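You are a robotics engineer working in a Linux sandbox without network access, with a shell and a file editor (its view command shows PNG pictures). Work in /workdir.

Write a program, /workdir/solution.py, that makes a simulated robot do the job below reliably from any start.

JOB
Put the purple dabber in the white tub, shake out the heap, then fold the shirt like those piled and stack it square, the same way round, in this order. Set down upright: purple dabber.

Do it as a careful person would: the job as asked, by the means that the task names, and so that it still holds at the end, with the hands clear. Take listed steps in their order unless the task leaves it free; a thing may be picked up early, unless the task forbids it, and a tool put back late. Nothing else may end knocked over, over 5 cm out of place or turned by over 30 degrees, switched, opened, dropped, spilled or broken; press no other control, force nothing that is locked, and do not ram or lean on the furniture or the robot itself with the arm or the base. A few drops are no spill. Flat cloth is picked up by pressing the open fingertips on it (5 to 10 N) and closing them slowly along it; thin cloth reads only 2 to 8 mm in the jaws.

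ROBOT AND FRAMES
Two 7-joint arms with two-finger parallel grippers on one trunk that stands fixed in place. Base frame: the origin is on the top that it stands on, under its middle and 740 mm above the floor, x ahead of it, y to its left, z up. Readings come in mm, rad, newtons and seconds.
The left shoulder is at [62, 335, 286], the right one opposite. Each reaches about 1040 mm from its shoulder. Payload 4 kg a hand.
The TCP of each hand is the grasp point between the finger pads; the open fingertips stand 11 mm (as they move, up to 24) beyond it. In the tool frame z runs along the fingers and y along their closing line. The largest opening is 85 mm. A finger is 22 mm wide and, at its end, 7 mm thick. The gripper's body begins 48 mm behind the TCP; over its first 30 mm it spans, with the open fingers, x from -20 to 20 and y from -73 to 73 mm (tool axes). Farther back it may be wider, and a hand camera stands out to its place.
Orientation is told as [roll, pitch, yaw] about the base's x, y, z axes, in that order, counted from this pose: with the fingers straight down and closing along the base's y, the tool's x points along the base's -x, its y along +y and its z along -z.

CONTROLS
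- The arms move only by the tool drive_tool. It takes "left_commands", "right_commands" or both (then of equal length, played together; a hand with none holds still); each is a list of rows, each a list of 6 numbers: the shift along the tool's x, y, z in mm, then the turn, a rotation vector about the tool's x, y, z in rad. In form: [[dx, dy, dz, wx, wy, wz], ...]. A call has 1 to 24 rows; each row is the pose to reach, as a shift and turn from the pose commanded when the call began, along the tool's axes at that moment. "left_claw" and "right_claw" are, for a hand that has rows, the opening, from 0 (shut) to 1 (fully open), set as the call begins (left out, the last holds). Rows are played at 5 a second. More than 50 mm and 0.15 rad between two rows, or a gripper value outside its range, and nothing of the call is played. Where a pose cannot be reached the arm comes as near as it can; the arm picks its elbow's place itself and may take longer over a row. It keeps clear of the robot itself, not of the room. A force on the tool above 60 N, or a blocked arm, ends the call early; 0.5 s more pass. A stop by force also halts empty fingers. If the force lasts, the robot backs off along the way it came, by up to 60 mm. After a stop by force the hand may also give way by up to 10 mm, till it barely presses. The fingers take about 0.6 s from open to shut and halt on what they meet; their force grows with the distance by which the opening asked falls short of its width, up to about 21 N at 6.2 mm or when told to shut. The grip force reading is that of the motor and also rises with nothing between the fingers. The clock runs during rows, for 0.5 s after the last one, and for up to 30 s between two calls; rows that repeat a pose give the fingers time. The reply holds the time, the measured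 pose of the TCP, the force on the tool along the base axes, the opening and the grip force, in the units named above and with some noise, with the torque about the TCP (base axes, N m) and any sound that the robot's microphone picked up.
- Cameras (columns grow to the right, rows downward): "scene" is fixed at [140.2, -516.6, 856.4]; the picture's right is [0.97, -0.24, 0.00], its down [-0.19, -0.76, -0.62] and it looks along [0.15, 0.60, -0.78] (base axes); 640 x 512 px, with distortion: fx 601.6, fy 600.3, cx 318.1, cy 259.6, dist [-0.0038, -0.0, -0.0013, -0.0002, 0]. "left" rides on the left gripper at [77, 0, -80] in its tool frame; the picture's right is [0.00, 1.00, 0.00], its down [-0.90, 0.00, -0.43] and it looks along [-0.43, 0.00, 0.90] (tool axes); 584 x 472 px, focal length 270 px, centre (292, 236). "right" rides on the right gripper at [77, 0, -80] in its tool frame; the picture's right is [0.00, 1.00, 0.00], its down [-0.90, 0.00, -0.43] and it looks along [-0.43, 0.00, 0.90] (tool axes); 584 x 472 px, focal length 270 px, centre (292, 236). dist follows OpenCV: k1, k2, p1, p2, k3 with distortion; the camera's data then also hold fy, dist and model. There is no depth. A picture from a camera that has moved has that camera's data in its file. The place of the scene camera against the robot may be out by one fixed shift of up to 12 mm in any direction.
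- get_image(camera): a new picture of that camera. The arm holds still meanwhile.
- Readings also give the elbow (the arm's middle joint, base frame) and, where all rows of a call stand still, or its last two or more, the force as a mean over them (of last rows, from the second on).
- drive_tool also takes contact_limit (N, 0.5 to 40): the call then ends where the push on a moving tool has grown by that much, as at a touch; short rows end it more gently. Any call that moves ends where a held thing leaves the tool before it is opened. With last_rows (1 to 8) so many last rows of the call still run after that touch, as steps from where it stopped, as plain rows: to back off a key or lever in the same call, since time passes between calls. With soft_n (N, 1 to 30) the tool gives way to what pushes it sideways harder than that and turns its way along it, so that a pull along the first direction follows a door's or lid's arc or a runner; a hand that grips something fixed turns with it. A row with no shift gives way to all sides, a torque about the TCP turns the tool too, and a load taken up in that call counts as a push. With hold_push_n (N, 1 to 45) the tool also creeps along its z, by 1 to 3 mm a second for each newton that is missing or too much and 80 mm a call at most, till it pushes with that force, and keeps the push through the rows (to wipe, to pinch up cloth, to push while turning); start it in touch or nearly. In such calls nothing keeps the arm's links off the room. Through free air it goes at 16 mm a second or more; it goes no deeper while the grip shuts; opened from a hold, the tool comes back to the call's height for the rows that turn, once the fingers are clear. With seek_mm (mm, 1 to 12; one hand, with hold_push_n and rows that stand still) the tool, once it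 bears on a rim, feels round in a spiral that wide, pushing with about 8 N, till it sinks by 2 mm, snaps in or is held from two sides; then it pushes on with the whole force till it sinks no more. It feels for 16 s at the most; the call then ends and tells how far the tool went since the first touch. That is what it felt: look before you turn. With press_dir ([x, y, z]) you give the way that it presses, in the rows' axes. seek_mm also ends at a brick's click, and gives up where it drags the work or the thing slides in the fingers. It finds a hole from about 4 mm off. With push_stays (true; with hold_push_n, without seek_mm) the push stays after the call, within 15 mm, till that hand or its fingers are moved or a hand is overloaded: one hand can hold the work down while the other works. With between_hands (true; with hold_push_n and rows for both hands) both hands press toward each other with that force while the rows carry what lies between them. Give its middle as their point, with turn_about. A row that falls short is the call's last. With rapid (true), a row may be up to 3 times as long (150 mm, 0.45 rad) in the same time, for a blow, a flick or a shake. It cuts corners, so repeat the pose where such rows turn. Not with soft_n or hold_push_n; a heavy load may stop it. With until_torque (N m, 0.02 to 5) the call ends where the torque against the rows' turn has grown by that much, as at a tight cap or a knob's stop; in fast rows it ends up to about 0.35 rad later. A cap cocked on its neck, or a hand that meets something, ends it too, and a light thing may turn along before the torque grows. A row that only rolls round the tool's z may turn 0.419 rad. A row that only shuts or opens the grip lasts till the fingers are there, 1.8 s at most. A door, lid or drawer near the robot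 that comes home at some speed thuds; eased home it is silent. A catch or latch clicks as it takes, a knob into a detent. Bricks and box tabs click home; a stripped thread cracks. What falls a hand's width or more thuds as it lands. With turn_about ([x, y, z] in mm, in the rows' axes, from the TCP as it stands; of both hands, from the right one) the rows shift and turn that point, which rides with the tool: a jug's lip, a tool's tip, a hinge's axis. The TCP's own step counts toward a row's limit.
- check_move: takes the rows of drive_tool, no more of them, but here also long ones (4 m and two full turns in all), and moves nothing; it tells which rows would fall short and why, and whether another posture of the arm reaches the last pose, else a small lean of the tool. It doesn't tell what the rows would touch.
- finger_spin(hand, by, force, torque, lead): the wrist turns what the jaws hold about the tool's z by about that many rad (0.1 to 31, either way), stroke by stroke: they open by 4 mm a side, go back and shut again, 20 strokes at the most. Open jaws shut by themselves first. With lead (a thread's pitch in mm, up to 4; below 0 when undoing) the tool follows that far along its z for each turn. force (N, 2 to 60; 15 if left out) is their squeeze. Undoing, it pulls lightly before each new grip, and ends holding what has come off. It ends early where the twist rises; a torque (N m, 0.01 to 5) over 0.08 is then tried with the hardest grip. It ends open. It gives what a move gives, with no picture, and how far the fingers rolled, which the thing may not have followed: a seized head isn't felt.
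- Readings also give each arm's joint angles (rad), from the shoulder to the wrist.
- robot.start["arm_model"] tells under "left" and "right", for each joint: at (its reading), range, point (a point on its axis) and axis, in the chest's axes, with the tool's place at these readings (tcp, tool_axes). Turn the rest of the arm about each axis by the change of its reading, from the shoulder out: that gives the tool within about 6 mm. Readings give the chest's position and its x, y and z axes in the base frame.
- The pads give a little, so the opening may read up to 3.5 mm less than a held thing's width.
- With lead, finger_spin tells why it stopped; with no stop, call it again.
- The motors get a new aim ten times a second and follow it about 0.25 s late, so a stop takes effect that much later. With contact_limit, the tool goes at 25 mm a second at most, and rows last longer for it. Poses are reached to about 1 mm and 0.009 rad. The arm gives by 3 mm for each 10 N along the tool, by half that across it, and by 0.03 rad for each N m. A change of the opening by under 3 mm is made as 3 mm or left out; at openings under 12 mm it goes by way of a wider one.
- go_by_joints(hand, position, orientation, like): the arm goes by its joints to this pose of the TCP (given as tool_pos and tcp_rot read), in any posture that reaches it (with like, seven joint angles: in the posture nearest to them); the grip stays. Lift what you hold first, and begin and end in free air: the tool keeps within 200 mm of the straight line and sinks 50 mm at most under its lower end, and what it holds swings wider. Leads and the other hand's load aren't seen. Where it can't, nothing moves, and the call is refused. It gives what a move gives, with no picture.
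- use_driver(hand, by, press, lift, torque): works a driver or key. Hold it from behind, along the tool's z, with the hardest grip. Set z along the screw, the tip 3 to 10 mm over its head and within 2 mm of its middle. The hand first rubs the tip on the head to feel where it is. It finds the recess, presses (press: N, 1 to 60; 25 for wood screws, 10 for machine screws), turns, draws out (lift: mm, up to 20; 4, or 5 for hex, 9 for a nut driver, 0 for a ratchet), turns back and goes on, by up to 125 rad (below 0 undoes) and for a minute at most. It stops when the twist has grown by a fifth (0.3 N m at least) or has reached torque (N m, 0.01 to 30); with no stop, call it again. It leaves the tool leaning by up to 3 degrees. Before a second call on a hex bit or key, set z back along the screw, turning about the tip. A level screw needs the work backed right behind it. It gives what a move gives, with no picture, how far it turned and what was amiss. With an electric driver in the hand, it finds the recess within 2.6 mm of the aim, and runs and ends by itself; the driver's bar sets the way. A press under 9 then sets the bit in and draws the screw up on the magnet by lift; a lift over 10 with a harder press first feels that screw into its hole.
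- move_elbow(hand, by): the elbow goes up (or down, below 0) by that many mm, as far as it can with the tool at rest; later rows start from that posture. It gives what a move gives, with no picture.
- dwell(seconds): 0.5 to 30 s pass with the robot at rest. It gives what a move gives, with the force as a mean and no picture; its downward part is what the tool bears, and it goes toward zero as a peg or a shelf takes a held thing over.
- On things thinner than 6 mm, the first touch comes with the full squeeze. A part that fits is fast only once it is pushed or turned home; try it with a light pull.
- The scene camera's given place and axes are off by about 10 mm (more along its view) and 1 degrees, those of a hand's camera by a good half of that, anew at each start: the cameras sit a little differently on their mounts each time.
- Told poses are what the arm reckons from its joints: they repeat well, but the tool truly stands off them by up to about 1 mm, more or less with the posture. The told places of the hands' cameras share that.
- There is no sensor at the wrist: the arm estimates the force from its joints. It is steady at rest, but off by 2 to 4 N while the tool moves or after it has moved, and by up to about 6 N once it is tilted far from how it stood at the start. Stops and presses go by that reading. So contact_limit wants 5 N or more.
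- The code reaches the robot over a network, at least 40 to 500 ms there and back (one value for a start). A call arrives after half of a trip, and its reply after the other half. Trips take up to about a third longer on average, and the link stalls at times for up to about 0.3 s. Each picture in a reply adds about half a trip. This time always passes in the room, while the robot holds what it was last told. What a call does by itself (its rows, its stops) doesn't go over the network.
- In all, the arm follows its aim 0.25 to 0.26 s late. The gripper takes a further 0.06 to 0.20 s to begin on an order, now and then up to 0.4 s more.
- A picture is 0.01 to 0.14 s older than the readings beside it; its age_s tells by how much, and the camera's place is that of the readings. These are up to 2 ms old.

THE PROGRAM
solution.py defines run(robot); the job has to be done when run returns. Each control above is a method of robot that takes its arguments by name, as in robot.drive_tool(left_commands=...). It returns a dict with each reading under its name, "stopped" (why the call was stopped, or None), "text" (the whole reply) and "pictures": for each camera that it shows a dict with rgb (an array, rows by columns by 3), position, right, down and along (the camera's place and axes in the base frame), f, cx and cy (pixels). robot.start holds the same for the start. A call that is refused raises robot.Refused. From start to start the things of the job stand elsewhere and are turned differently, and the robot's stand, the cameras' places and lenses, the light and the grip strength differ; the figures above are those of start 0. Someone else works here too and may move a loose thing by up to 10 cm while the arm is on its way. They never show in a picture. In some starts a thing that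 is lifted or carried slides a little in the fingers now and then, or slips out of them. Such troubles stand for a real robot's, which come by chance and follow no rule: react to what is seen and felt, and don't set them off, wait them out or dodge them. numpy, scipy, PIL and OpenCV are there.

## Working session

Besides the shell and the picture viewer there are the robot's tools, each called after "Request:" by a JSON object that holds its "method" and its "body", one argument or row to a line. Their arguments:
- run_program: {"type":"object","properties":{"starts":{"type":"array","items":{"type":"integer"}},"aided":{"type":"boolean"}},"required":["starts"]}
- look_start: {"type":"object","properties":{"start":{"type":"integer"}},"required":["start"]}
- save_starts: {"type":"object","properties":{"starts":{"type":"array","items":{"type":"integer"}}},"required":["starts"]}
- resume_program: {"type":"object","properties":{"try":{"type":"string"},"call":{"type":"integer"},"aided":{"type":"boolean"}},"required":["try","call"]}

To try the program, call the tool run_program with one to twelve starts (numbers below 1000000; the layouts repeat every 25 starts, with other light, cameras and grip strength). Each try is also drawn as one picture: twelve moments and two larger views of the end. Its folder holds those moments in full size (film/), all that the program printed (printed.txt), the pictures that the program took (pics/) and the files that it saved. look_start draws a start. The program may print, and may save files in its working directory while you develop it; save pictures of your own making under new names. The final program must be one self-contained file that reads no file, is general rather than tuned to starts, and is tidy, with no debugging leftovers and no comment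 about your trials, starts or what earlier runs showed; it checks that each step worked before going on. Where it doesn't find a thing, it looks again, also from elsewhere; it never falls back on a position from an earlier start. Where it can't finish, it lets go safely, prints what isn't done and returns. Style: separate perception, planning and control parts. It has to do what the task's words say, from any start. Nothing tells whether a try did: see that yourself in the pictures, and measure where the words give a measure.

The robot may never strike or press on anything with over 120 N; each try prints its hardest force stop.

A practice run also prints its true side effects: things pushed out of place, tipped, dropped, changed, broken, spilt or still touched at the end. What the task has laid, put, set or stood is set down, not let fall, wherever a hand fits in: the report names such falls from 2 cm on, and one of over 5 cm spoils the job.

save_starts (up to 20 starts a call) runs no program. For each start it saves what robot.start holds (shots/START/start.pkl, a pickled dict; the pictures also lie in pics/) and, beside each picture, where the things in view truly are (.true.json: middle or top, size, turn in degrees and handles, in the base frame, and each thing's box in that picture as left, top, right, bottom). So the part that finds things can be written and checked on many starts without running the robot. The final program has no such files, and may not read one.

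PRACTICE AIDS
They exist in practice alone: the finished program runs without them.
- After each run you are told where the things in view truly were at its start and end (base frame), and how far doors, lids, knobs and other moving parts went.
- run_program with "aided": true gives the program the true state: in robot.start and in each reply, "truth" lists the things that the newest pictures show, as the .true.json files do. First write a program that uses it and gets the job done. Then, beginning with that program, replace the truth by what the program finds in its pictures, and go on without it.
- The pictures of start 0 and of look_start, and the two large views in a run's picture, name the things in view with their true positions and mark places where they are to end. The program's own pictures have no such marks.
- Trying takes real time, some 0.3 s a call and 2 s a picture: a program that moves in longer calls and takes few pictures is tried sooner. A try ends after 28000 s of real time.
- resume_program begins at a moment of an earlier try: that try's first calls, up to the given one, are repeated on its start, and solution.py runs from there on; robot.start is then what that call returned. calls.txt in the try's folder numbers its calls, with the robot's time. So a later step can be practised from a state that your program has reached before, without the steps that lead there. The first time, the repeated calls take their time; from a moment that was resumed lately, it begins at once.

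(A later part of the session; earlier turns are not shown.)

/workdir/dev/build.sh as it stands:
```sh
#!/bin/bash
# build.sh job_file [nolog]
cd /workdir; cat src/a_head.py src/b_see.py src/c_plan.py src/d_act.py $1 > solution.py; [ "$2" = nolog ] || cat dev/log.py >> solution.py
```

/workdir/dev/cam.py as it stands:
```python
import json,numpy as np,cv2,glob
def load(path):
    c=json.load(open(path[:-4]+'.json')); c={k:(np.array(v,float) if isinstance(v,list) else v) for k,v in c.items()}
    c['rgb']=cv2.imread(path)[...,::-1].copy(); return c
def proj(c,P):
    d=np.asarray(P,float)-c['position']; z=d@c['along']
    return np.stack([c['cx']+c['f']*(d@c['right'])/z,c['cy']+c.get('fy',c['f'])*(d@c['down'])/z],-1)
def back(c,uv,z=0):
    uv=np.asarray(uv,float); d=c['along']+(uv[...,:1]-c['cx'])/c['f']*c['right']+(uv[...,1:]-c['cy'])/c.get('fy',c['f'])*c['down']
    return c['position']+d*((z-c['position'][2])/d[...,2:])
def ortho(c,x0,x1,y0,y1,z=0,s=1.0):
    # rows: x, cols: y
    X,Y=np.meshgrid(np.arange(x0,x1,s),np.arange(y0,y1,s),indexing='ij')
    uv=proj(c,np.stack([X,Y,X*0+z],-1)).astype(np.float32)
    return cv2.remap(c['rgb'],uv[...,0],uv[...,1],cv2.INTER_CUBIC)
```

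```bash
cd /workdir/dev; cat dl.sh; bash dl.sh 035 130 142 149 | cut -c1-260 | head -220
```

```text
r=$1; shift; for s in "$@"; do echo "=== $s"; cat /workdir/runs/${r}_start$s/printed.txt; sed -n '/FORCED/,$p' /workdir/runs/${r}_start$s/log.txt | grep -av 'truth\|find_tub\|camera_shift\|travel\|get_image\|let_go\|go_home\|> None\|shows_tub.*True' | sed 's/np.float64//g; s/array//g; s/([0-9]*s cpu [0-9]*) //; s/<put_dabber_in_tub//; s/<run//; s/ e[0-9]*//g; s/[LR]([^)]*) w8[45].[0-9] F([^)]*)//; s/; the commanded.*//; s/, cut=False//; s/the force on the tool changed by as much as was asked/T/; s/Dabber(place=//; s/<move_dabber//' | cut -c1-${W:-150}; done
=== 130
FORCED 2
#17 move_dabber t=51.3  R(461 -250 103) w50.0 F(-1 0 2)  
#18 move_dabber t=52.9  R(461 -250 103) w0.0 F(-1 0 2)  
trouble forced: left the tool
  find_dabber 0.1s -> ([ 491., -317.]), lying=290)
  find_dabber 0.1s -> ([ 490., -316.]), lying=290)
  plan_righting 0.3s -> ('right', Transfer(take=([ 490., -316., 6., 20., 0., 0.]), put=([439., 227., 2., 50., 0., 0.]), opening=66.0, cost=np.int64(15
  find_dabber 0.1s -> ([ 485., -318.]), lying=300)
#28 set_jaws t=67.6  R(490 -316 94) w66.5 F(1 -0 1)  
#29 move_dabber t=70.6  R(491 -316 56) w66.8 F(0 1 2) stopped in row 9 (right hand): T
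trouble a finger has come down on something
  find_dabber 0.1s -> ([ 490., -314.]), lying=290)
  find_dabber 0.1s -> ([ 489., -313.]), lying=290)
  plan_righting 0.2s -> ('right', Transfer(take=([ 489., -313., 6., 20., 0., 0.]), put=([439., 227., 2., 50., 0., 0.]), opening=66.0, cost=np.int64(15
  find_dabber 0.1s -> ([ 484., -314.]), lying=300)
#38 set_jaws t=82.7  R(489 -313 94) w66.5 F(1 -0 0)  
#39 move_dabber t=85.6  R(490 -315 55) w66.5 F(1 1 -0) stopped in row 9 (right hand): T
trouble a finger has come down on something
  find_dabber 0.1s -> ([ 480., -311.]), lying=300)
  find_dabber 0.1s -> ([ 479., -311.]), lying=300)
  plan_righting 0.2s -> ('right', Transfer(take=([ 473., -300., 6., 120., 0., 0.]), put=([439., 239., 2., 90., 0., 0.]), opening=48.0, cost=np.int64(1
  find_dabber 0.1s -> ([ 486., -321.]), lying=300)
#49 set_jaws t=103.9  R(474 -300 94) w48.3 F(0 -0 0)  
#50 move_dabber t=106.7  R(476 -298 60) w48.6 F(-0 -0 4) stopped in row 9 (right hand): T
trouble a finger has come down on something
  find_dabber 0.1s -> ([ 481., -313.]), lying=300)
  find_dabber 0.1s -> ([ 480., -312.]), lying=300)
  plan_righting 0.2s -> ('right', Transfer(take=([ 474., -302., 6., 120., 0., 0.]), put=([439., 239., 2., 90., 0., 0.]), opening=48.0, cost=np.int64(1
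  find_dabber 0.1s -> ([ 486., -321.]), lying=300)
#60 set_jaws t=119.5  R(477 -300 94) w48.3 F(2 2 0)  
#61 move_dabber t=122.3  R(481 -298 59) w48.6 F(0 -0 2) stopped in row 9 (right hand): T
trouble a finger has come down on something
  find_dabber 0.1s -> ([ 482., -314.]), lying=300)
  find_dabber 0.1s -> ([ 481., -312.]), lying=300)
  plan_righting 0.2s -> ('right', Transfer(take=([ 475., -301., 6., 120., 0., 0.]), put=([439., 239., 2., 90., 0., 0.]), opening=48.0, cost=np.int64(1
  find_dabber 0.1s -> ([ 486., -322.]), lying=300)
#70 set_jaws t=134.1  R(479 -298 93) w48.3 F(1 0 -3)  
#71 move_dabber t=136.8  R(483 -296 58) w48.3 F(1 -0 0) stopped in row 9 (right hand): T
trouble a finger has come down on something
  find_dabber 0.1s -> ([ 471., -319.]), lying=300)
  find_dabber 0.1s -> ([ 470., -318.]), lying=300)
  plan_righting 0.1s -> ('right', Transfer(take=([ 464., -307., 6., 120., 0., 0.]), put=([439., 239., 2., 90., 0., 0.]), opening=48.0, cost=np.int64(1
  find_dabber 0.1s -> ([ 476., -327.]), lying=300)
#80 set_jaws t=148.5  R(471 -302 93) w48.3 F(1 2 1)  
#81 move_dabber t=151.3  R(476 -300 59) w48.6 F(1 -1 4) stopped in row 9 (right hand): T
trouble a finger has come down on something
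  find_dabber 0.1s -> ([ 470., -320.]), lying=300)
  find_dabber 0.1s -> ([ 469., -318.]), lying=300)
  plan_righting 0.2s -> ('right', Transfer(take=([ 463., -308., 6., 120., 0., 0.]), put=([439., 239., 2., 90., 0., 0.]), opening=48.0, cost=np.int64(1
  find_dabber 0.1s -> ([ 475., -327.]), lying=300)
#90 set_jaws t=162.9  R(473 -301 93) w48.3 F(-2 1 0)  
#91 move_dabber t=165.7  R(477 -299 59) w48.6 F(-2 1 4) stopped in row 9 (right hand): T
trouble a finger has come down on something
trouble final the purple dabber does not stand in the tub
=== 142
FORCED 2
#17 move_dabber t=48.1  R(403 -267 118) w49.5 F(1 -0 -1)  
#18 move_dabber t=49.8  R(403 -267 117) w0.0 F(1 -0 -1)  
trouble forced: left the tool
  find_dabber 0.1s -> ([ 394., -342.]), lying=170)
  find_dabber 0.1s -> ([ 393., -341.]), lying=170)
  plan_righting 0.3s -> ('right', Transfer(take=([ 393., -341., 6., -100., 0., 0.]), put=([455., 227., 2., -70., 0., 0.]), opening=66.0, cost=np.int64
  find_dabber 0.1s -> ([ 393., -340.]), lying=170)
#27 set_jaws t=62.9  R(392 -342 94) w66.3 F(1 1 -0)  
#28 move_dabber t=65.8  R(392 -342 51) w66.3 F(1 -0 3) stopped in row 10 (right hand): T
trouble a finger has come down on something
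  find_dabber 0.1s -> ([ 394., -342.]), lying=170)
  find_dabber 0.1s -> ([ 393., -341.]), lying=170)
  plan_righting 0.3s -> ('right', Transfer(take=([ 393., -341., 6., -100., 0., 0.]), put=([455., 227., 2., -70., 0., 0.]), opening=66.0, cost=np.int64
  find_dabber 0.1s -> ([ 393., -340.]), lying=170)
#37 set_jaws t=77.2  R(392 -342 94) w66.3 F(1 -0 0)  
#38 move_dabber t=80.2  R(392 -342 51) w66.3 F(0 1 2) stopped in row 10 (right hand): T
trouble a finger has come down on something
  find_dabber 0.1s -> ([ 394., -342.]), lying=170)
  find_dabber 0.1s -> ([ 393., -342.]), lying=170)
  plan_righting 0.3s -> ('right', Transfer(take=([ 393., -342., 6., -100., 0., 0.]), put=([455., 227., 2., -70., 0., 0.]), opening=66.0, cost=np.int64
  find_dabber 0.1s -> ([ 393., -340.]), lying=170)
#47 set_jaws t=91.0  R(392 -342 94) w66.3 F(2 -1 -0)  
#48 move_dabber t=93.9  R(392 -342 51) w66.3 F(2 0 3) stopped in row 10 (right hand): T
trouble a finger has come down on something
  find_dabber 0.1s -> ([ 393., -342.]), lying=170)
  find_dabber 0.1s -> ([ 393., -341.]), lying=170)
  plan_righting 0.2s -> ('right', Transfer(take=([ 393., -341., 6., -100., 0., 0.]), put=([455., 227., 2., -70., 0., 0.]), opening=66.0, cost=np.int64
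  find_dabber 0.1s -> ([ 393., -340.]), lying=170)
#57 set_jaws t=104.9  R(391 -342 94) w66.3 F(2 0 0)  
#58 move_dabber t=108.0  R(392 -342 51) w66.3 F(0 1 2) stopped in row 10 (right hand): T
trouble a finger has come down on something
  find_dabber 0.1s -> ([ 392., -342.]), lying=170)
  find_dabber 0.1s -> ([ 392., -341.]), lying=170)
  plan_righting 0.2s -> ('right', Transfer(take=([ 392., -341., 6., -100., 0., 0.]), put=([455., 227., 2., -70., 0., 0.]), opening=66.0, cost=np.int64
  find_dabber 0.1s -> ([ 391., -340.]), lying=170)
#67 set_jaws t=119.0  R(390 -342 94) w66.3 F(1 0 -0)  
#68 move_dabber t=122.0  R(390 -342 52) w66.3 F(1 -1 2) stopped in row 9 (right hand): T
trouble a finger has come down on something
  find_dabber 0.1s -> ([ 392., -342.]), lying=170)
  find_dabber 0.1s -> ([ 391., -341.]), lying=170)
  plan_righting 0.2s -> ('right', Transfer(take=([ 391., -341., 6., -100., 0., 0.]), put=([455., 227., 2., -70., 0., 0.]), opening=66.0, cost=np.int64
  find_dabber 0.1s -> ([ 391., -340.]), lying=170)
#77 set_jaws t=133.1  R(390 -342 93) w66.3 F(2 -0 0)  
#78 move_dabber t=136.1  R(391 -343 51) w66.3 F(1 1 1) stopped in row 10 (right hand): T
trouble a finger has come down on something
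  find_dabber 0.1s -> ([ 391., -342.]), lying=170)
  find_dabber 0.1s -> ([ 390., -341.]), lying=170)
  plan_righting 0.2s -> ('right', Transfer(take=([ 390., -341., 6., -100., 0., 0.]), put=([455., 227., 2., -70., 0., 0.]), opening=66.0, cost=np.int64
  find_dabber 0.1s -> ([ 390., -340.]), lying=170)
#87 set_jaws t=147.3  R(389 -341 94) w66.3 F(1 -1 -1)  
#88 move_dabber t=150.2  R(390 -342 51) w66.3 F(0 -1 2) stopped in row 10 (right hand): T
trouble a finger has come down on something
trouble final the purple dabber does not stand in the tub
=== 149
FORCED 2
#17 move_dabber t=46.0 L(440 -199 116) w50.0 F(-1 -1 -1)   
#18 move_dabber t=47.2 L(440 -199 116) w0.0 F(-1 -1 -1)   
trouble forced: left the tool
  find_dabber 0.1s -> ([ 468., -255.]), lying=280)
  find_dabber 0.2s -> ([ 467., -255.]), lying=280)
  plan_righting 0.2s -> ('right', Transfer(take=([ 467., -255., 6., 10., 0., 0.]), put=([434., 265., 2., 10., 0., 0.]), opening=66.0, cost=np.int64(15
  find_dabber 0.1s -> ([ 468., -269.]), lying=100)
#28 set_jaws t=61.1  R(467 -254 94) w66.0 F(-0 -0 1)  
#29 move_dabber t=64.3  R(468 -254 30) w66.0 F(-0 -0 2)  
#30 set_jaws t=65.8  R(468 -254 30) w51.2 F(-0 -0 2)  
#31 move_dabber t=71.7  R(435 266 63) w51.2 F(-1 -2 0)  
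#32 set_down t=74.6  R(434 266 27) w51.2 F(-1 -0 3) stopped in row 10 (right hand): T
  find_dabber 0.1s -> ([432., 259.]), lying=280)
  plan_righting 0.4s -> ('left', Transfer(take=([434., 248., 10., -80., 8., -43.]), put=([434., 265., 36., -80., -10., 54.]), opening=48.0, cost=0.0))
  find_dabber 0.1s -> ([429., 280.]), lying=110)
#45 set_jaws t=102.5 L(435 232 87) w48.5 F(2 3 -0)   
#46 move_dabber t=105.5 L(435 232 27) w48.5 F(2 2 -1)   
#47 set_jaws t=106.7 L(435 232 27) w22.0 F(2 2 -1)   
#48 move_dabber t=110.2 L(429 284 85) w22.0 F(-1 -3 -1)   
#49 set_down t=112.8 L(429 284 55) w22.0 F(-1 -3 0)  stopped in row 10 (left hand): T
#50 set_down t=114.1 L(429 284 55) w22.0 F(-2 -3 0)  stopped in row 2 (left hand): T
  find_dabber 0.1s -> ([431., 270.]), lying=None)
  plan_into_tub 0.8s -> ('left', Transfer(take=([431., 270., 25., -60., -5., 9.]), put=([ 440., -257., 29., -41., -8., 7.]), opening=48.0, cost=1.0))
  find_dabber 0.1s -> ([432., 269.]), lying=None)
#62 set_jaws t=136.9 L(429 274 93) w48.0 F(1 -2 -1)   
#63 move_dabber t=139.3 L(430 272 48) w48.0 F(0 -1 1)   
#64 set_jaws t=140.5 L(430 273 48) w21.5 F(-1 -0 -0)   
#65 move_dabber t=145.3 L(439 -253 116) w21.5 F(-0 -0 -0)   
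#67 set_down t=149.7 L(439 -254 52) w21.5 F(-0 -0 2)  stopped in row 17 (left hand): T
  find_dabber 0.1s -> ([ 442., -256.]), lying=None)
```

```bash
cd /workdir/dev; cat db.py; ls ../runs/035_start130/pics | head -30; ls ../runs/035_start142/pics | head -30; grep -a "find_tub" ../runs/035_start130/log.txt | cut -c1-200 | head -8;  grep -a "find_tub" ../runs/035_start142/log.txt | cut -c1-200 | head -8
```

```text
import sys,glob,re,json
from cam import *; from montage import *
# db.py RUN_startN idx... : pictures (by order of get_image) cropped round the dabber
ims=[]
for a in sys.argv[1:]:
    r,ix=a.split(':'); d='/workdir/runs/'+r
    fs=sorted(f for f in glob.glob(d+'/pics/*.png') if not f.split('/')[-1].startswith('000'))
    for i in map(int,ix.split(',')):
        im=load(fs[i])['rgb']; R,G,B=im.astype(int).transpose(2,0,1); m=(B>G+22)&(R>G+8)
        m=cv2.morphologyEx(m.astype(np.uint8),cv2.MORPH_OPEN,np.ones((3,3)))
        y,x=np.argwhere(m).mean(0) if m.any() else (236,292); x,y=int(np.clip(x,110,474)),int(np.clip(y,90,382))
        ims.append(lab(cv2.resize(im[y-90:y+90,x-110:x+110],None,fx=1.8,fy=1.8,interpolation=cv2.INTER_CUBIC),r[-3:]+' '+str(i)))
save('/workdir/viz/s.png',mont(ims,min(4,len(ims))))
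000_left.json
000_left.png
000_right.json
000_right.png
000_scene.json
000_scene.png
005_left.json
005_left.png
006_right.json
006_right.png
010_right.json
010_right.png
014_right.json
014_right.png
017_right.json
017_right.png
030_right.json
030_right.png
033_right.json
033_right.png
037_right.json
037_right.png
044_right.json
044_right.png
047_right.json
047_right.png
049_right.json
049_right.png
057_right.json
057_right.png
000_left.json
000_left.png
000_right.json
000_right.png
000_scene.json
000_scene.png
005_left.json
005_left.png
006_right.json
006_right.png
010_right.json
010_right.png
014_right.json
014_right.png
016_right.json
016_right.png
030_right.json
030_right.png
033_right.json
033_right.png
035_right.json
035_right.png
043_right.json
043_right.png
045_right.json
045_right.png
048_right.json
048_right.png
055_right.json
055_right.png
  find_tub 0.2s -> None
  find_tub 0.2s -> Block(frame=Frame(origin=([ 448., -308.]), heading=24), size=(115.0, 115.0), top=40.0, cut=np.False_)
  find_tub 0.2s -> Block(frame=Frame(origin=([ 448., -308.]), heading=24), size=(115.0, 115.0), top=40.0, cut=np.False_)
  find_tub 0.2s -> Block(frame=Frame(origin=([ 448., -308.]), heading=24), size=(115.0, 115.0), top=40.0, cut=np.False_)
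  find_tub 0.2s -> Block(frame=Frame(origin=([ 448., -306.]), heading=24), size=(115.0, 115.0), top=40.0, cut=np.False_)
  find_tub 0.3s -> Block(frame=Frame(origin=([ 444., -298.]), heading=24), size=(115.0, 115.0), top=40.0, cut=np.False_)
  find_tub 0.2s -> Block(frame=Frame(origin=([ 446., -300.]), heading=24), size=(115.0, 115.0), top=40.0, cut=np.False_)
  find_tub 0.3s -> Block(frame=Frame(origin=([ 446., -300.]), heading=24), size=(115.0, 115.0), top=40.0, cut=np.False_)
  find_tub 0.2s -> None
  find_tub 0.2s -> Block(frame=Frame(origin=([ 392., -312.]), heading=72), size=(115.0, 115.0), top=40.0, cut=np.False_)
  find_tub 0.3s -> Block(frame=Frame(origin=([ 390., -312.]), heading=72), size=(115.0, 115.0), top=40.0, cut=np.False_)
  find_tub 0.2s -> Block(frame=Frame(origin=([ 390., -314.]), heading=72), size=(115.0, 115.0), top=40.0, cut=np.False_)
  find_tub 0.3s -> Block(frame=Frame(origin=([ 392., -314.]), heading=72), size=(115.0, 115.0), top=40.0, cut=np.False_)
  find_tub 0.2s -> Block(frame=Frame(origin=([ 392., -314.]), heading=72), size=(115.0, 115.0), top=40.0, cut=np.False_)
  find_tub 0.2s -> Block(frame=Frame(origin=([ 392., -314.]), heading=72), size=(115.0, 115.0), top=40.0, cut=np.False_)
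  find_tub 0.2s -> Block(frame=Frame(origin=([ 390., -314.]), heading=72), size=(115.0, 115.0), top=40.0, cut=np.False_)
```

```bash
cd /workdir/dev; python3 db.py 035_start130:3,5,6,7 035_start142:3,5,6,7
```

```text
(no output)
```

View /workdir/viz/s.png

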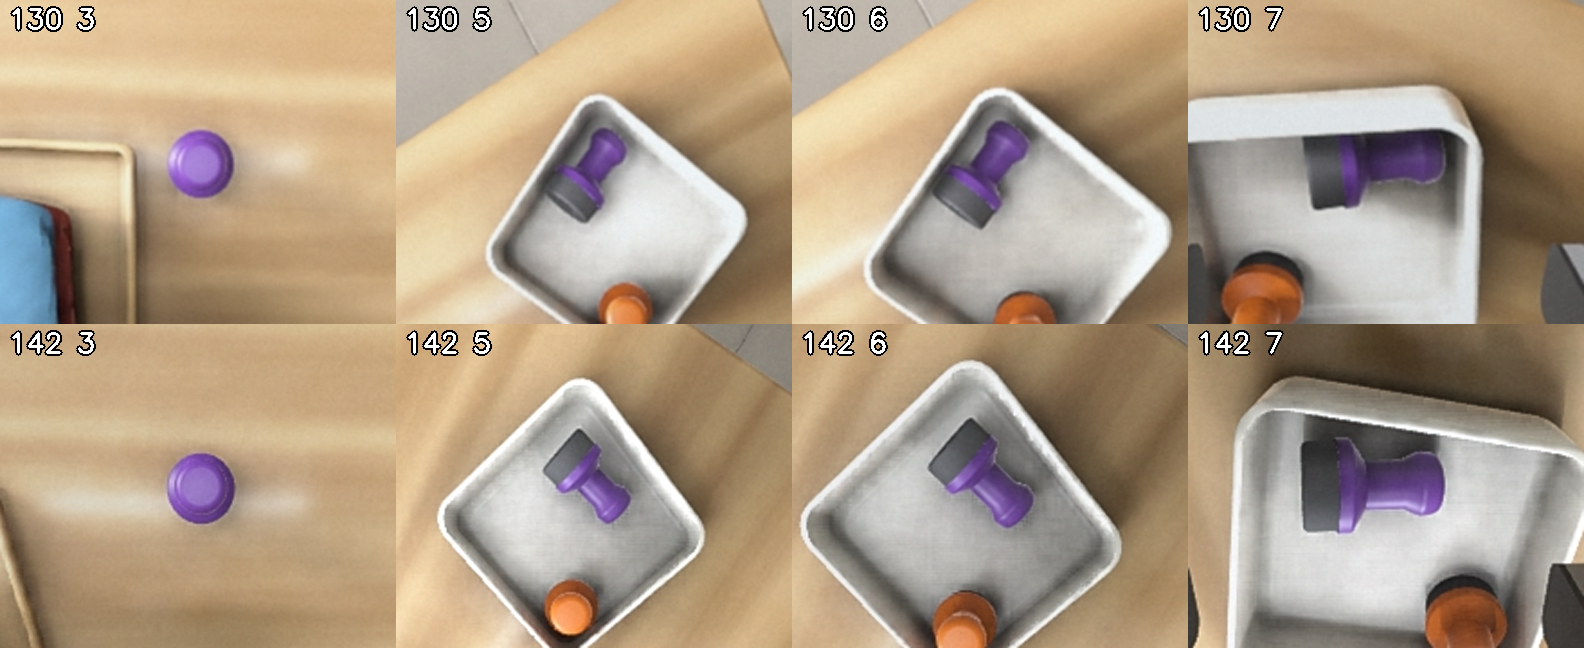

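```bash
cd /workdir; bash dev/build.sh src/e_job.py; python3 -c "
import ast;ast.parse(open('solution.py').read())"; python3 -m pyflakes solution.py 2>/dev/null | head; wc -l solution.py
```

```text
1640 solution.py
```

Request:
{"method": "run_program", "body": {
  "starts": [162,163,164,165,166,167,168,169,170,171,173,174]
}}

```text
start 162: the program ran to its end; ended at 676 s after 269 calls; force stops 0; side effects: none; picture: runs/036_start162/film.png
truly, at the start (base frame, mm): purple dabber middle [414.0, 108.0, 25.0], turned 115.0 degrees; dabber tub top [415.0, -404.0, 4.0], turned 92.0 degrees; yellow painting shirt middle [257.0, -283.0, 32.0], its own corners (two of the hem, then the upper outer ends) [[257.0, -234.0, 1.0], [277.0, -296.0, 1.0], [302.0, -359.0, 1.0], [199.0, -239.0, 1.0]], the middle of its top edge [277.0, -319.0, 34.0], 19% lying open; white tub middle [415.0, -404.0, 20.0], turned 92.0 degrees; orange dabber middle [383.0, -374.0, 29.0], turned 92.0 degrees
truly, at the end (base frame, mm): purple dabber middle [424.0, -412.0, 29.0], turned 96.0 degrees; dabber tub top [415.0, -404.0, 4.0], turned 92.0 degrees; yellow painting shirt middle [320.0, 323.0, 60.0], its own corners (two of the hem, then the upper outer ends) [[253.0, 340.0, 47.0], [222.0, 344.0, 47.0], [307.0, 300.0, 67.0], [300.0, 293.0, 47.0]], the middle of its top edge [201.0, 294.0, 47.0], 28% lying open; folded blue painting shirt middle [306.0, 313.0, 35.0], turned 104.0 degrees; orange dabber middle [383.0, -374.0, 29.0], turned 92.0 degrees; folded red painting shirt middle [300.0, 307.0, 14.0], turned 102.0 degrees; white tub middle [415.0, -404.0, 20.0], turned 92.0 degrees; shirt tray middle [305.0, 313.0, 7.0], turned 102.0 degrees

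start 163: the program ran to its end; ended at 294 s after 110 calls; force stops 0; side effects: none; picture: runs/036_start163/film.png
truly, at the start (base frame, mm): purple dabber middle [451.0, 278.0, 25.0], turned 86.0 degrees; dabber tub top [445.0, -89.0, 4.0], turned 74.0 degrees; yellow painting shirt middle [220.0, -171.0, 32.0], its own corners (two of the hem, then the upper outer ends) [[231.0, -124.0, 1.0], [237.0, -189.0, 1.0], [248.0, -255.0, 1.0], [173.0, -116.0, 1.0]], the middle of its top edge [233.0, -211.0, 34.0], 19% lying open; white tub middle [445.0, -89.0, 20.0], turned 74.0 degrees; orange dabber middle [424.0, -50.0, 29.0], turned 74.0 degrees; folded blue painting shirt middle [334.0, 460.0, 35.0], turned 79.0 degrees; folded red painting shirt middle [328.0, 466.0, 14.0], turned 78.0 degrees; shirt tray middle [330.0, 459.0, 7.0], turned 79.0 degrees
truly, at the end (base frame, mm): purple dabber middle [453.0, -104.0, 29.0], turned 57.0 degrees; dabber tub top [445.0, -92.0, 4.0], turned 75.0 degrees; yellow painting shirt middle [344.0, 454.0, 58.0], its own corners (two of the hem, then the upper outer ends) [[243.0, 427.0, 52.0], [279.0, 484.0, 47.0], [339.0, 448.0, 46.0], [319.0, 483.0, 58.0]], the middle of its top edge [228.0, 479.0, 47.0], 29% lying open; folded blue painting shirt middle [334.0, 460.0, 35.0], turned 79.0 degrees; folded red painting shirt middle [328.0, 466.0, 14.0], turned 78.0 degrees

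start 164: the program ran to its end; ended at 293 s after 104 calls; force stops 0; side effects: none; picture: runs/036_start164/film.png
truly, at the start (base frame, mm): purple dabber middle [346.0, 246.0, 25.0], turned 56.0 degrees; dabber tub top [329.0, -282.0, 4.0], turned 59.0 degrees; yellow painting shirt middle [106.0, -153.0, 32.0], its own corners (two of the hem, then the upper outer ends) [[105.0, -104.0, 1.0], [127.0, -166.0, 1.0], [153.0, -228.0, 1.0], [47.0, -110.0, 1.0]], the middle of its top edge [127.0, -189.0, 34.0], 19% lying open; white tub middle [329.0, -282.0, 20.0], turned 59.0 degrees; orange dabber middle [319.0, -240.0, 29.0], turned 59.0 degrees
truly, at the end (base frame, mm): purple dabber middle [336.0, -302.0, 29.0], turned 26.0 degrees; dabber tub top [330.0, -282.0, 4.0], turned 59.0 degrees; yellow painting shirt middle [291.0, 448.0, 58.0], its own corners (two of the hem, then the upper outer ends) [[220.0, 449.0, 47.0], [227.0, 495.0, 52.0], [267.0, 451.0, 62.0], [270.0, 451.0, 47.0]], the middle of its top edge [175.0, 457.0, 47.0], 28% lying open; orange dabber middle [319.0, -240.0, 29.0], turned 59.0 degrees; white tub middle [330.0, -282.0, 20.0], turned 59.0 degrees; folded blue painting shirt middle [283.0, 447.0, 35.0], turned 84.0 degrees; folded red painting shirt middle [276.0, 451.0, 14.0], turned 83.0 degrees

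start 165: the program ran to its end; ended at 283 s after 113 calls; force stops 0; side effects: none; picture: runs/036_start165/film.png
truly, at the start (base frame, mm): purple dabber middle [427.0, 211.0, 25.0], turned 61.0 degrees; dabber tub top [448.0, -219.0, 4.0], turned 84.0 degrees; yellow painting shirt middle [222.0, -159.0, 32.0], its own corners (two of the hem, then the upper outer ends) [[250.0, -119.0, 1.0], [231.0, -182.0, 1.0], [217.0, -247.0, 1.0], [198.0, -90.0, 1.0]], the middle of its top edge [219.0, -201.0, 34.0], 19% lying open; white tub middle [448.0, -219.0, 20.0], turned 84.0 degrees; orange dabber middle [420.0, -185.0, 29.0], turned 84.0 degrees
truly, at the end (base frame, mm): purple dabber middle [457.0, -233.0, 29.0], turned 49.0 degrees; dabber tub top [448.0, -219.0, 4.0], turned 84.0 degrees; yellow painting shirt middle [305.0, 401.0, 58.0], its own corners (two of the hem, then the upper outer ends) [[216.0, 374.0, 47.0], [210.0, 416.0, 47.0], [292.0, 372.0, 46.0], [280.0, 428.0, 61.0]], the middle of its top edge [199.0, 398.0, 53.0], 27% lying open; folded blue painting shirt middle [305.0, 406.0, 35.0], turned 94.0 degrees; orange dabber middle [420.0, -185.0, 29.0], turned 84.0 degrees; white tub middle [448.0, -219.0, 20.0], turned 84.0 degrees; folded red painting shirt middle [296.0, 402.0, 14.0], turned 93.0 degrees; shirt tray middle [302.0, 405.0, 7.0], turned 94.0 degrees

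start 166: the program ran to its end; ended at 301 s after 113 calls; force stops 0; side effects: none; picture: runs/036_start166/film.png
truly, at the start (base frame, mm): purple dabber middle [442.0, 209.0, 25.0], turned 50.0 degrees; dabber tub top [479.0, -259.0, 4.0], turned 93.0 degrees; yellow painting shirt middle [218.0, -165.0, 32.0], its own corners (two of the hem, then the upper outer ends) [[215.0, -116.0, 1.0], [239.0, -177.0, 1.0], [267.0, -238.0, 1.0], [157.0, -125.0, 1.0]], the middle of its top edge [241.0, -200.0, 34.0], 19% lying open; orange dabber middle [447.0, -230.0, 29.0], turned 93.0 degrees; white tub middle [479.0, -259.0, 20.0], turned 93.0 degrees
truly, at the end (base frame, mm): purple dabber middle [487.0, -269.0, 29.0], turned 22.0 degrees; dabber tub top [479.0, -259.0, 4.0], turned 93.0 degrees; yellow painting shirt middle [380.0, 440.0, 59.0], its own corners (two of the hem, then the upper outer ends) [[306.0, 428.0, 48.0], [331.0, 431.0, 51.0], [359.0, 427.0, 47.0], [353.0, 470.0, 60.0]], the middle of its top edge [254.0, 437.0, 47.0], 31% lying open; orange dabber middle [447.0, -230.0, 29.0], turned 93.0 degrees; folded blue painting shirt middle [382.0, 431.0, 35.0], turned 87.0 degrees; white tub middle [479.0, -259.0, 20.0], turned 93.0 degrees; folded red painting shirt middle [375.0, 433.0, 14.0], turned 86.0 degrees; shirt tray middle [379.0, 429.0, 7.0], turned 87.0 degrees

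start 167: the program ran to its end; ended at 302 s after 110 calls; force stops 0; side effects: none; picture: runs/036_start167/film.png
truly, at the start (base frame, mm): purple dabber middle [454.0, 223.0, 25.0], turned 81.0 degrees; dabber tub top [389.0, -314.0, 4.0], turned 71.0 degrees; yellow painting shirt middle [174.0, -166.0, 32.0], its own corners (two of the hem, then the upper outer ends) [[181.0, -118.0, 1.0], [192.0, -183.0, 1.0], [208.0, -248.0, 1.0], [122.0, -115.0, 1.0]], the middle of its top edge [190.0, -205.0, 34.0], 19% lying open; orange dabber middle [370.0, -274.0, 29.0], turned 71.0 degrees; white tub middle [389.0, -314.0, 20.0], turned 71.0 degrees
truly, at the end (base frame, mm): purple dabber middle [391.0, -328.0, 29.0], turned 46.0 degrees; dabber tub top [389.0, -314.0, 4.0], turned 71.0 degrees; yellow painting shirt middle [311.0, 422.0, 57.0], its own corners (two of the hem, then the upper outer ends) [[220.0, 369.0, 47.0], [233.0, 428.0, 47.0], [287.0, 416.0, 47.0], [282.0, 449.0, 58.0]], the middle of its top edge [199.0, 392.0, 50.0], 30% lying open; orange dabber middle [370.0, -274.0, 29.0], turned 71.0 degrees; white tub middle [389.0, -314.0, 20.0], turned 71.0 degrees; folded blue painting shirt middle [302.0, 419.0, 35.0], turned 102.0 degrees; folded red painting shirt middle [295.0, 411.0, 14.0], turned 101.0 degrees; shirt tray middle [300.0, 417.0, 7.0], turned 101.0 degrees

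start 168: the program ran to its end; ended at 340 s after 125 calls; force stops 0; side effects: none; picture: runs/036_start168/film.png
truly, at the start (base frame, mm): purple dabber middle [463.0, 217.0, 25.0], turned 109.0 degrees; dabber tub top [347.0, -353.0, 4.0], turned 111.0 degrees; yellow painting shirt middle [177.0, -162.0, 32.0], its own corners (two of the hem, then the upper outer ends) [[196.0, -117.0, 1.0], [188.0, -182.0, 1.0], [189.0, -249.0, 1.0], [140.0, -99.0, 1.0]], the middle of its top edge [182.0, -203.0, 34.0], 19% lying open; white tub middle [347.0, -353.0, 20.0], turned 111.0 degrees; orange dabber middle [307.0, -335.0, 29.0], turned 111.0 degrees
truly, at the end (base frame, mm): purple dabber middle [360.0, -359.0, 29.0], turned 110.0 degrees; dabber tub top [347.0, -353.0, 4.0], turned 111.0 degrees; yellow painting shirt middle [348.0, 428.0, 56.0], its own corners (two of the hem, then the upper outer ends) [[240.0, 436.0, 51.0], [304.0, 476.0, 47.0], [344.0, 430.0, 53.0], [330.0, 463.0, 61.0]], the middle of its top edge [242.0, 478.0, 49.0], 31% lying open; orange dabber middle [307.0, -335.0, 29.0], turned 111.0 degrees; folded blue painting shirt middle [337.0, 430.0, 35.0], turned 62.0 degrees; white tub middle [347.0, -353.0, 20.0], turned 111.0 degrees; folded red painting shirt middle [333.0, 428.0, 14.0], turned 61.0 degrees; shirt tray middle [333.0, 431.0, 7.0], turned 62.0 degrees

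start 169: the program ran to its end; ended at 309 s after 109 calls; force stops 0; side effects: none; picture: runs/036_start169/film.png
truly, at the start (base frame, mm): purple dabber middle [426.0, 208.0, 25.0], turned 71.0 degrees; dabber tub top [441.0, -332.0, 4.0], turned 56.0 degrees; yellow painting shirt middle [187.0, -201.0, 32.0], its own corners (two of the hem, then the upper outer ends) [[191.0, -152.0, 1.0], [206.0, -216.0, 1.0], [227.0, -279.0, 1.0], [132.0, -153.0, 1.0]], the middle of its top edge [205.0, -238.0, 34.0], 19% lying open; orange dabber middle [433.0, -289.0, 29.0], turned 56.0 degrees; white tub middle [441.0, -332.0, 20.0], turned 56.0 degrees
truly, at the end (base frame, mm): purple dabber middle [444.0, -347.0, 29.0], turned 38.0 degrees; dabber tub top [441.0, -332.0, 4.0], turned 56.0 degrees; yellow painting shirt middle [330.0, 420.0, 58.0], its own corners (two of the hem, then the upper outer ends) [[228.0, 380.0, 47.0], [256.0, 417.0, 47.0], [323.0, 395.0, 49.0], [308.0, 435.0, 65.0]], the middle of its top edge [217.0, 427.0, 54.0], 28% lying open; orange dabber middle [433.0, -289.0, 29.0], turned 56.0 degrees; folded blue painting shirt middle [322.0, 417.0, 35.0], turned 91.0 degrees; white tub middle [441.0, -332.0, 20.0], turned 56.0 degrees; folded red painting shirt middle [315.0, 416.0, 14.0], turned 90.0 degrees; shirt tray middle [319.0, 416.0, 7.0], turned 90.0 degrees

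start 170: the program ran to its end; ended at 274 s after 106 calls; force stops 0; side effects: none; picture: runs/036_start170/film.png
truly, at the start (base frame, mm): purple dabber middle [415.0, 199.0, 25.0], turned 81.0 degrees; dabber tub top [459.0, -176.0, 4.0], turned 103.0 degrees; yellow painting shirt middle [220.0, -208.0, 32.0], its own corners (two of the hem, then the upper outer ends) [[254.0, -173.0, 1.0], [225.0, -232.0, 1.0], [200.0, -294.0, 1.0], [208.0, -136.0, 1.0]], the middle of its top edge [209.0, -249.0, 34.0], 19% lying open; orange dabber middle [421.0, -153.0, 29.0], turned 103.0 degrees; white tub middle [459.0, -176.0, 20.0], turned 103.0 degrees
truly, at the end (base frame, mm): purple dabber middle [471.0, -182.0, 29.0], turned 67.0 degrees; dabber tub top [459.0, -176.0, 4.0], turned 103.0 degrees; yellow painting shirt middle [313.0, 425.0, 57.0], its own corners (two of the hem, then the upper outer ends) [[210.0, 413.0, 47.0], [241.0, 461.0, 47.0], [318.0, 431.0, 53.0], [294.0, 440.0, 60.0]], the middle of its top edge [204.0, 438.0, 49.0], 29% lying open; folded blue painting shirt middle [307.0, 424.0, 35.0], turned 81.0 degrees; orange dabber middle [421.0, -153.0, 29.0], turned 103.0 degrees; white tub middle [459.0, -176.0, 20.0], turned 103.0 degrees; folded red painting shirt middle [301.0, 431.0, 14.0], turned 80.0 degrees; shirt tray middle [303.0, 423.0, 7.0], turned 81.0 degrees

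start 171: the program ran to its end; ended at 287 s after 113 calls; force stops 0; side effects: none; picture: runs/036_start171/film.png
truly, at the start (base frame, mm): purple dabber middle [459.0, 235.0, 25.0], turned 91.0 degrees; dabber tub top [432.0, -143.0, 4.0], turned 86.0 degrees; yellow painting shirt middle [195.0, -200.0, 32.0], its own corners (two of the hem, then the upper outer ends) [[228.0, -165.0, 1.0], [200.0, -224.0, 1.0], [176.0, -286.0, 1.0], [182.0, -128.0, 1.0]], the middle of its top edge [185.0, -241.0, 34.0], 19% lying open; orange dabber middle [403.0, -110.0, 29.0], turned 86.0 degrees; white tub middle [432.0, -143.0, 20.0], turned 86.0 degrees; folded blue painting shirt middle [308.0, 401.0, 35.0], turned 92.0 degrees; folded red painting shirt middle [299.0, 399.0, 14.0], turned 91.0 degrees; shirt tray middle [305.0, 399.0, 7.0], turned 91.0 degrees
truly, at the end (base frame, mm): purple dabber middle [443.0, -153.0, 29.0], turned 72.0 degrees; dabber tub top [432.0, -143.0, 4.0], turned 86.0 degrees; yellow painting shirt middle [322.0, 405.0, 57.0], its own corners (two of the hem, then the upper outer ends) [[224.0, 369.0, 49.0], [252.0, 427.0, 53.0], [324.0, 404.0, 54.0], [308.0, 399.0, 57.0]], the middle of its top edge [204.0, 404.0, 57.0], 29% lying open; folded blue painting shirt middle [308.0, 401.0, 35.0], turned 92.0 degrees; folded red painting shirt middle [299.0, 399.0, 14.0], turned 91.0 degrees; shirt tray middle [305.0, 399.0, 7.0], turned 91.0 degrees; white tub middle [432.0, -143.0, 20.0], turned 86.0 degrees; orange dabber middle [403.0, -110.0, 29.0], turned 86.0 degrees

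start 173: the program ran to its end; ended at 318 s after 115 calls; force stops 0; side effects: none; picture: runs/036_start173/film.png
truly, at the start (base frame, mm): purple dabber middle [432.0, 244.0, 25.0], turned 87.0 degrees; dabber tub top [332.0, -339.0, 4.0], turned 75.0 degrees; yellow painting shirt middle [204.0, -205.0, 32.0], its own corners (two of the hem, then the upper outer ends) [[214.0, -157.0, 1.0], [221.0, -223.0, 1.0], [233.0, -288.0, 1.0], [156.0, -150.0, 1.0]], the middle of its top edge [217.0, -245.0, 34.0], 19% lying open; white tub middle [332.0, -339.0, 20.0], turned 75.0 degrees; orange dabber middle [310.0, -301.0, 29.0], turned 75.0 degrees
truly, at the end (base frame, mm): purple dabber middle [336.0, -349.0, 29.0], turned 56.0 degrees; dabber tub top [332.0, -339.0, 4.0], turned 75.0 degrees; yellow painting shirt middle [386.0, 438.0, 58.0], its own corners (two of the hem, then the upper outer ends) [[298.0, 369.0, 47.0], [311.0, 425.0, 47.0], [377.0, 413.0, 50.0], [364.0, 461.0, 61.0]], the middle of its top edge [277.0, 415.0, 49.0], 28% lying open; orange dabber middle [310.0, -301.0, 29.0], turned 75.0 degrees; folded blue painting shirt middle [377.0, 433.0, 35.0], turned 103.0 degrees; white tub middle [332.0, -339.0, 20.0], turned 75.0 degrees; folded red painting shirt middle [369.0, 425.0, 14.0], turned 102.0 degrees; shirt tray middle [374.0, 431.0, 7.0], turned 102.0 degrees

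start 174: the program ran to its end; ended at 326 s after 119 calls; force stops 0; side effects: none; picture: runs/036_start174/film.png
truly, at the start (base frame, mm): purple dabber middle [435.0, 268.0, 25.0], turned 118.0 degrees; dabber tub top [432.0, -250.0, 4.0], turned 96.0 degrees; yellow painting shirt middle [242.0, -34.0, 32.0], its own corners (two of the hem, then the upper outer ends) [[254.0, 13.0, 1.0], [259.0, -52.0, 1.0], [268.0, -118.0, 1.0], [196.0, 22.0, 1.0]], the middle of its top edge [254.0, -74.0, 34.0], 19% lying open; orange dabber middle [397.0, -222.0, 29.0], turned 96.0 degrees; white tub middle [432.0, -250.0, 20.0], turned 96.0 degrees
truly, at the end (base frame, mm): purple dabber middle [443.0, -260.0, 29.0], turned 94.0 degrees; dabber tub top [432.0, -250.0, 4.0], turned 96.0 degrees; yellow painting shirt middle [348.0, 468.0, 57.0], its own corners (two of the hem, then the upper outer ends) [[267.0, 398.0, 47.0], [273.0, 469.0, 47.0], [320.0, 457.0, 46.0], [324.0, 490.0, 63.0]], the middle of its top edge [233.0, 439.0, 48.0], 30% lying open; orange dabber middle [397.0, -222.0, 29.0], turned 96.0 degrees; white tub middle [432.0, -250.0, 20.0], turned 96.0 degrees; folded blue painting shirt middle [337.0, 463.0, 35.0], turned 102.0 degrees; folded red painting shirt middle [330.0, 455.0, 14.0], turned 101.0 degrees
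```

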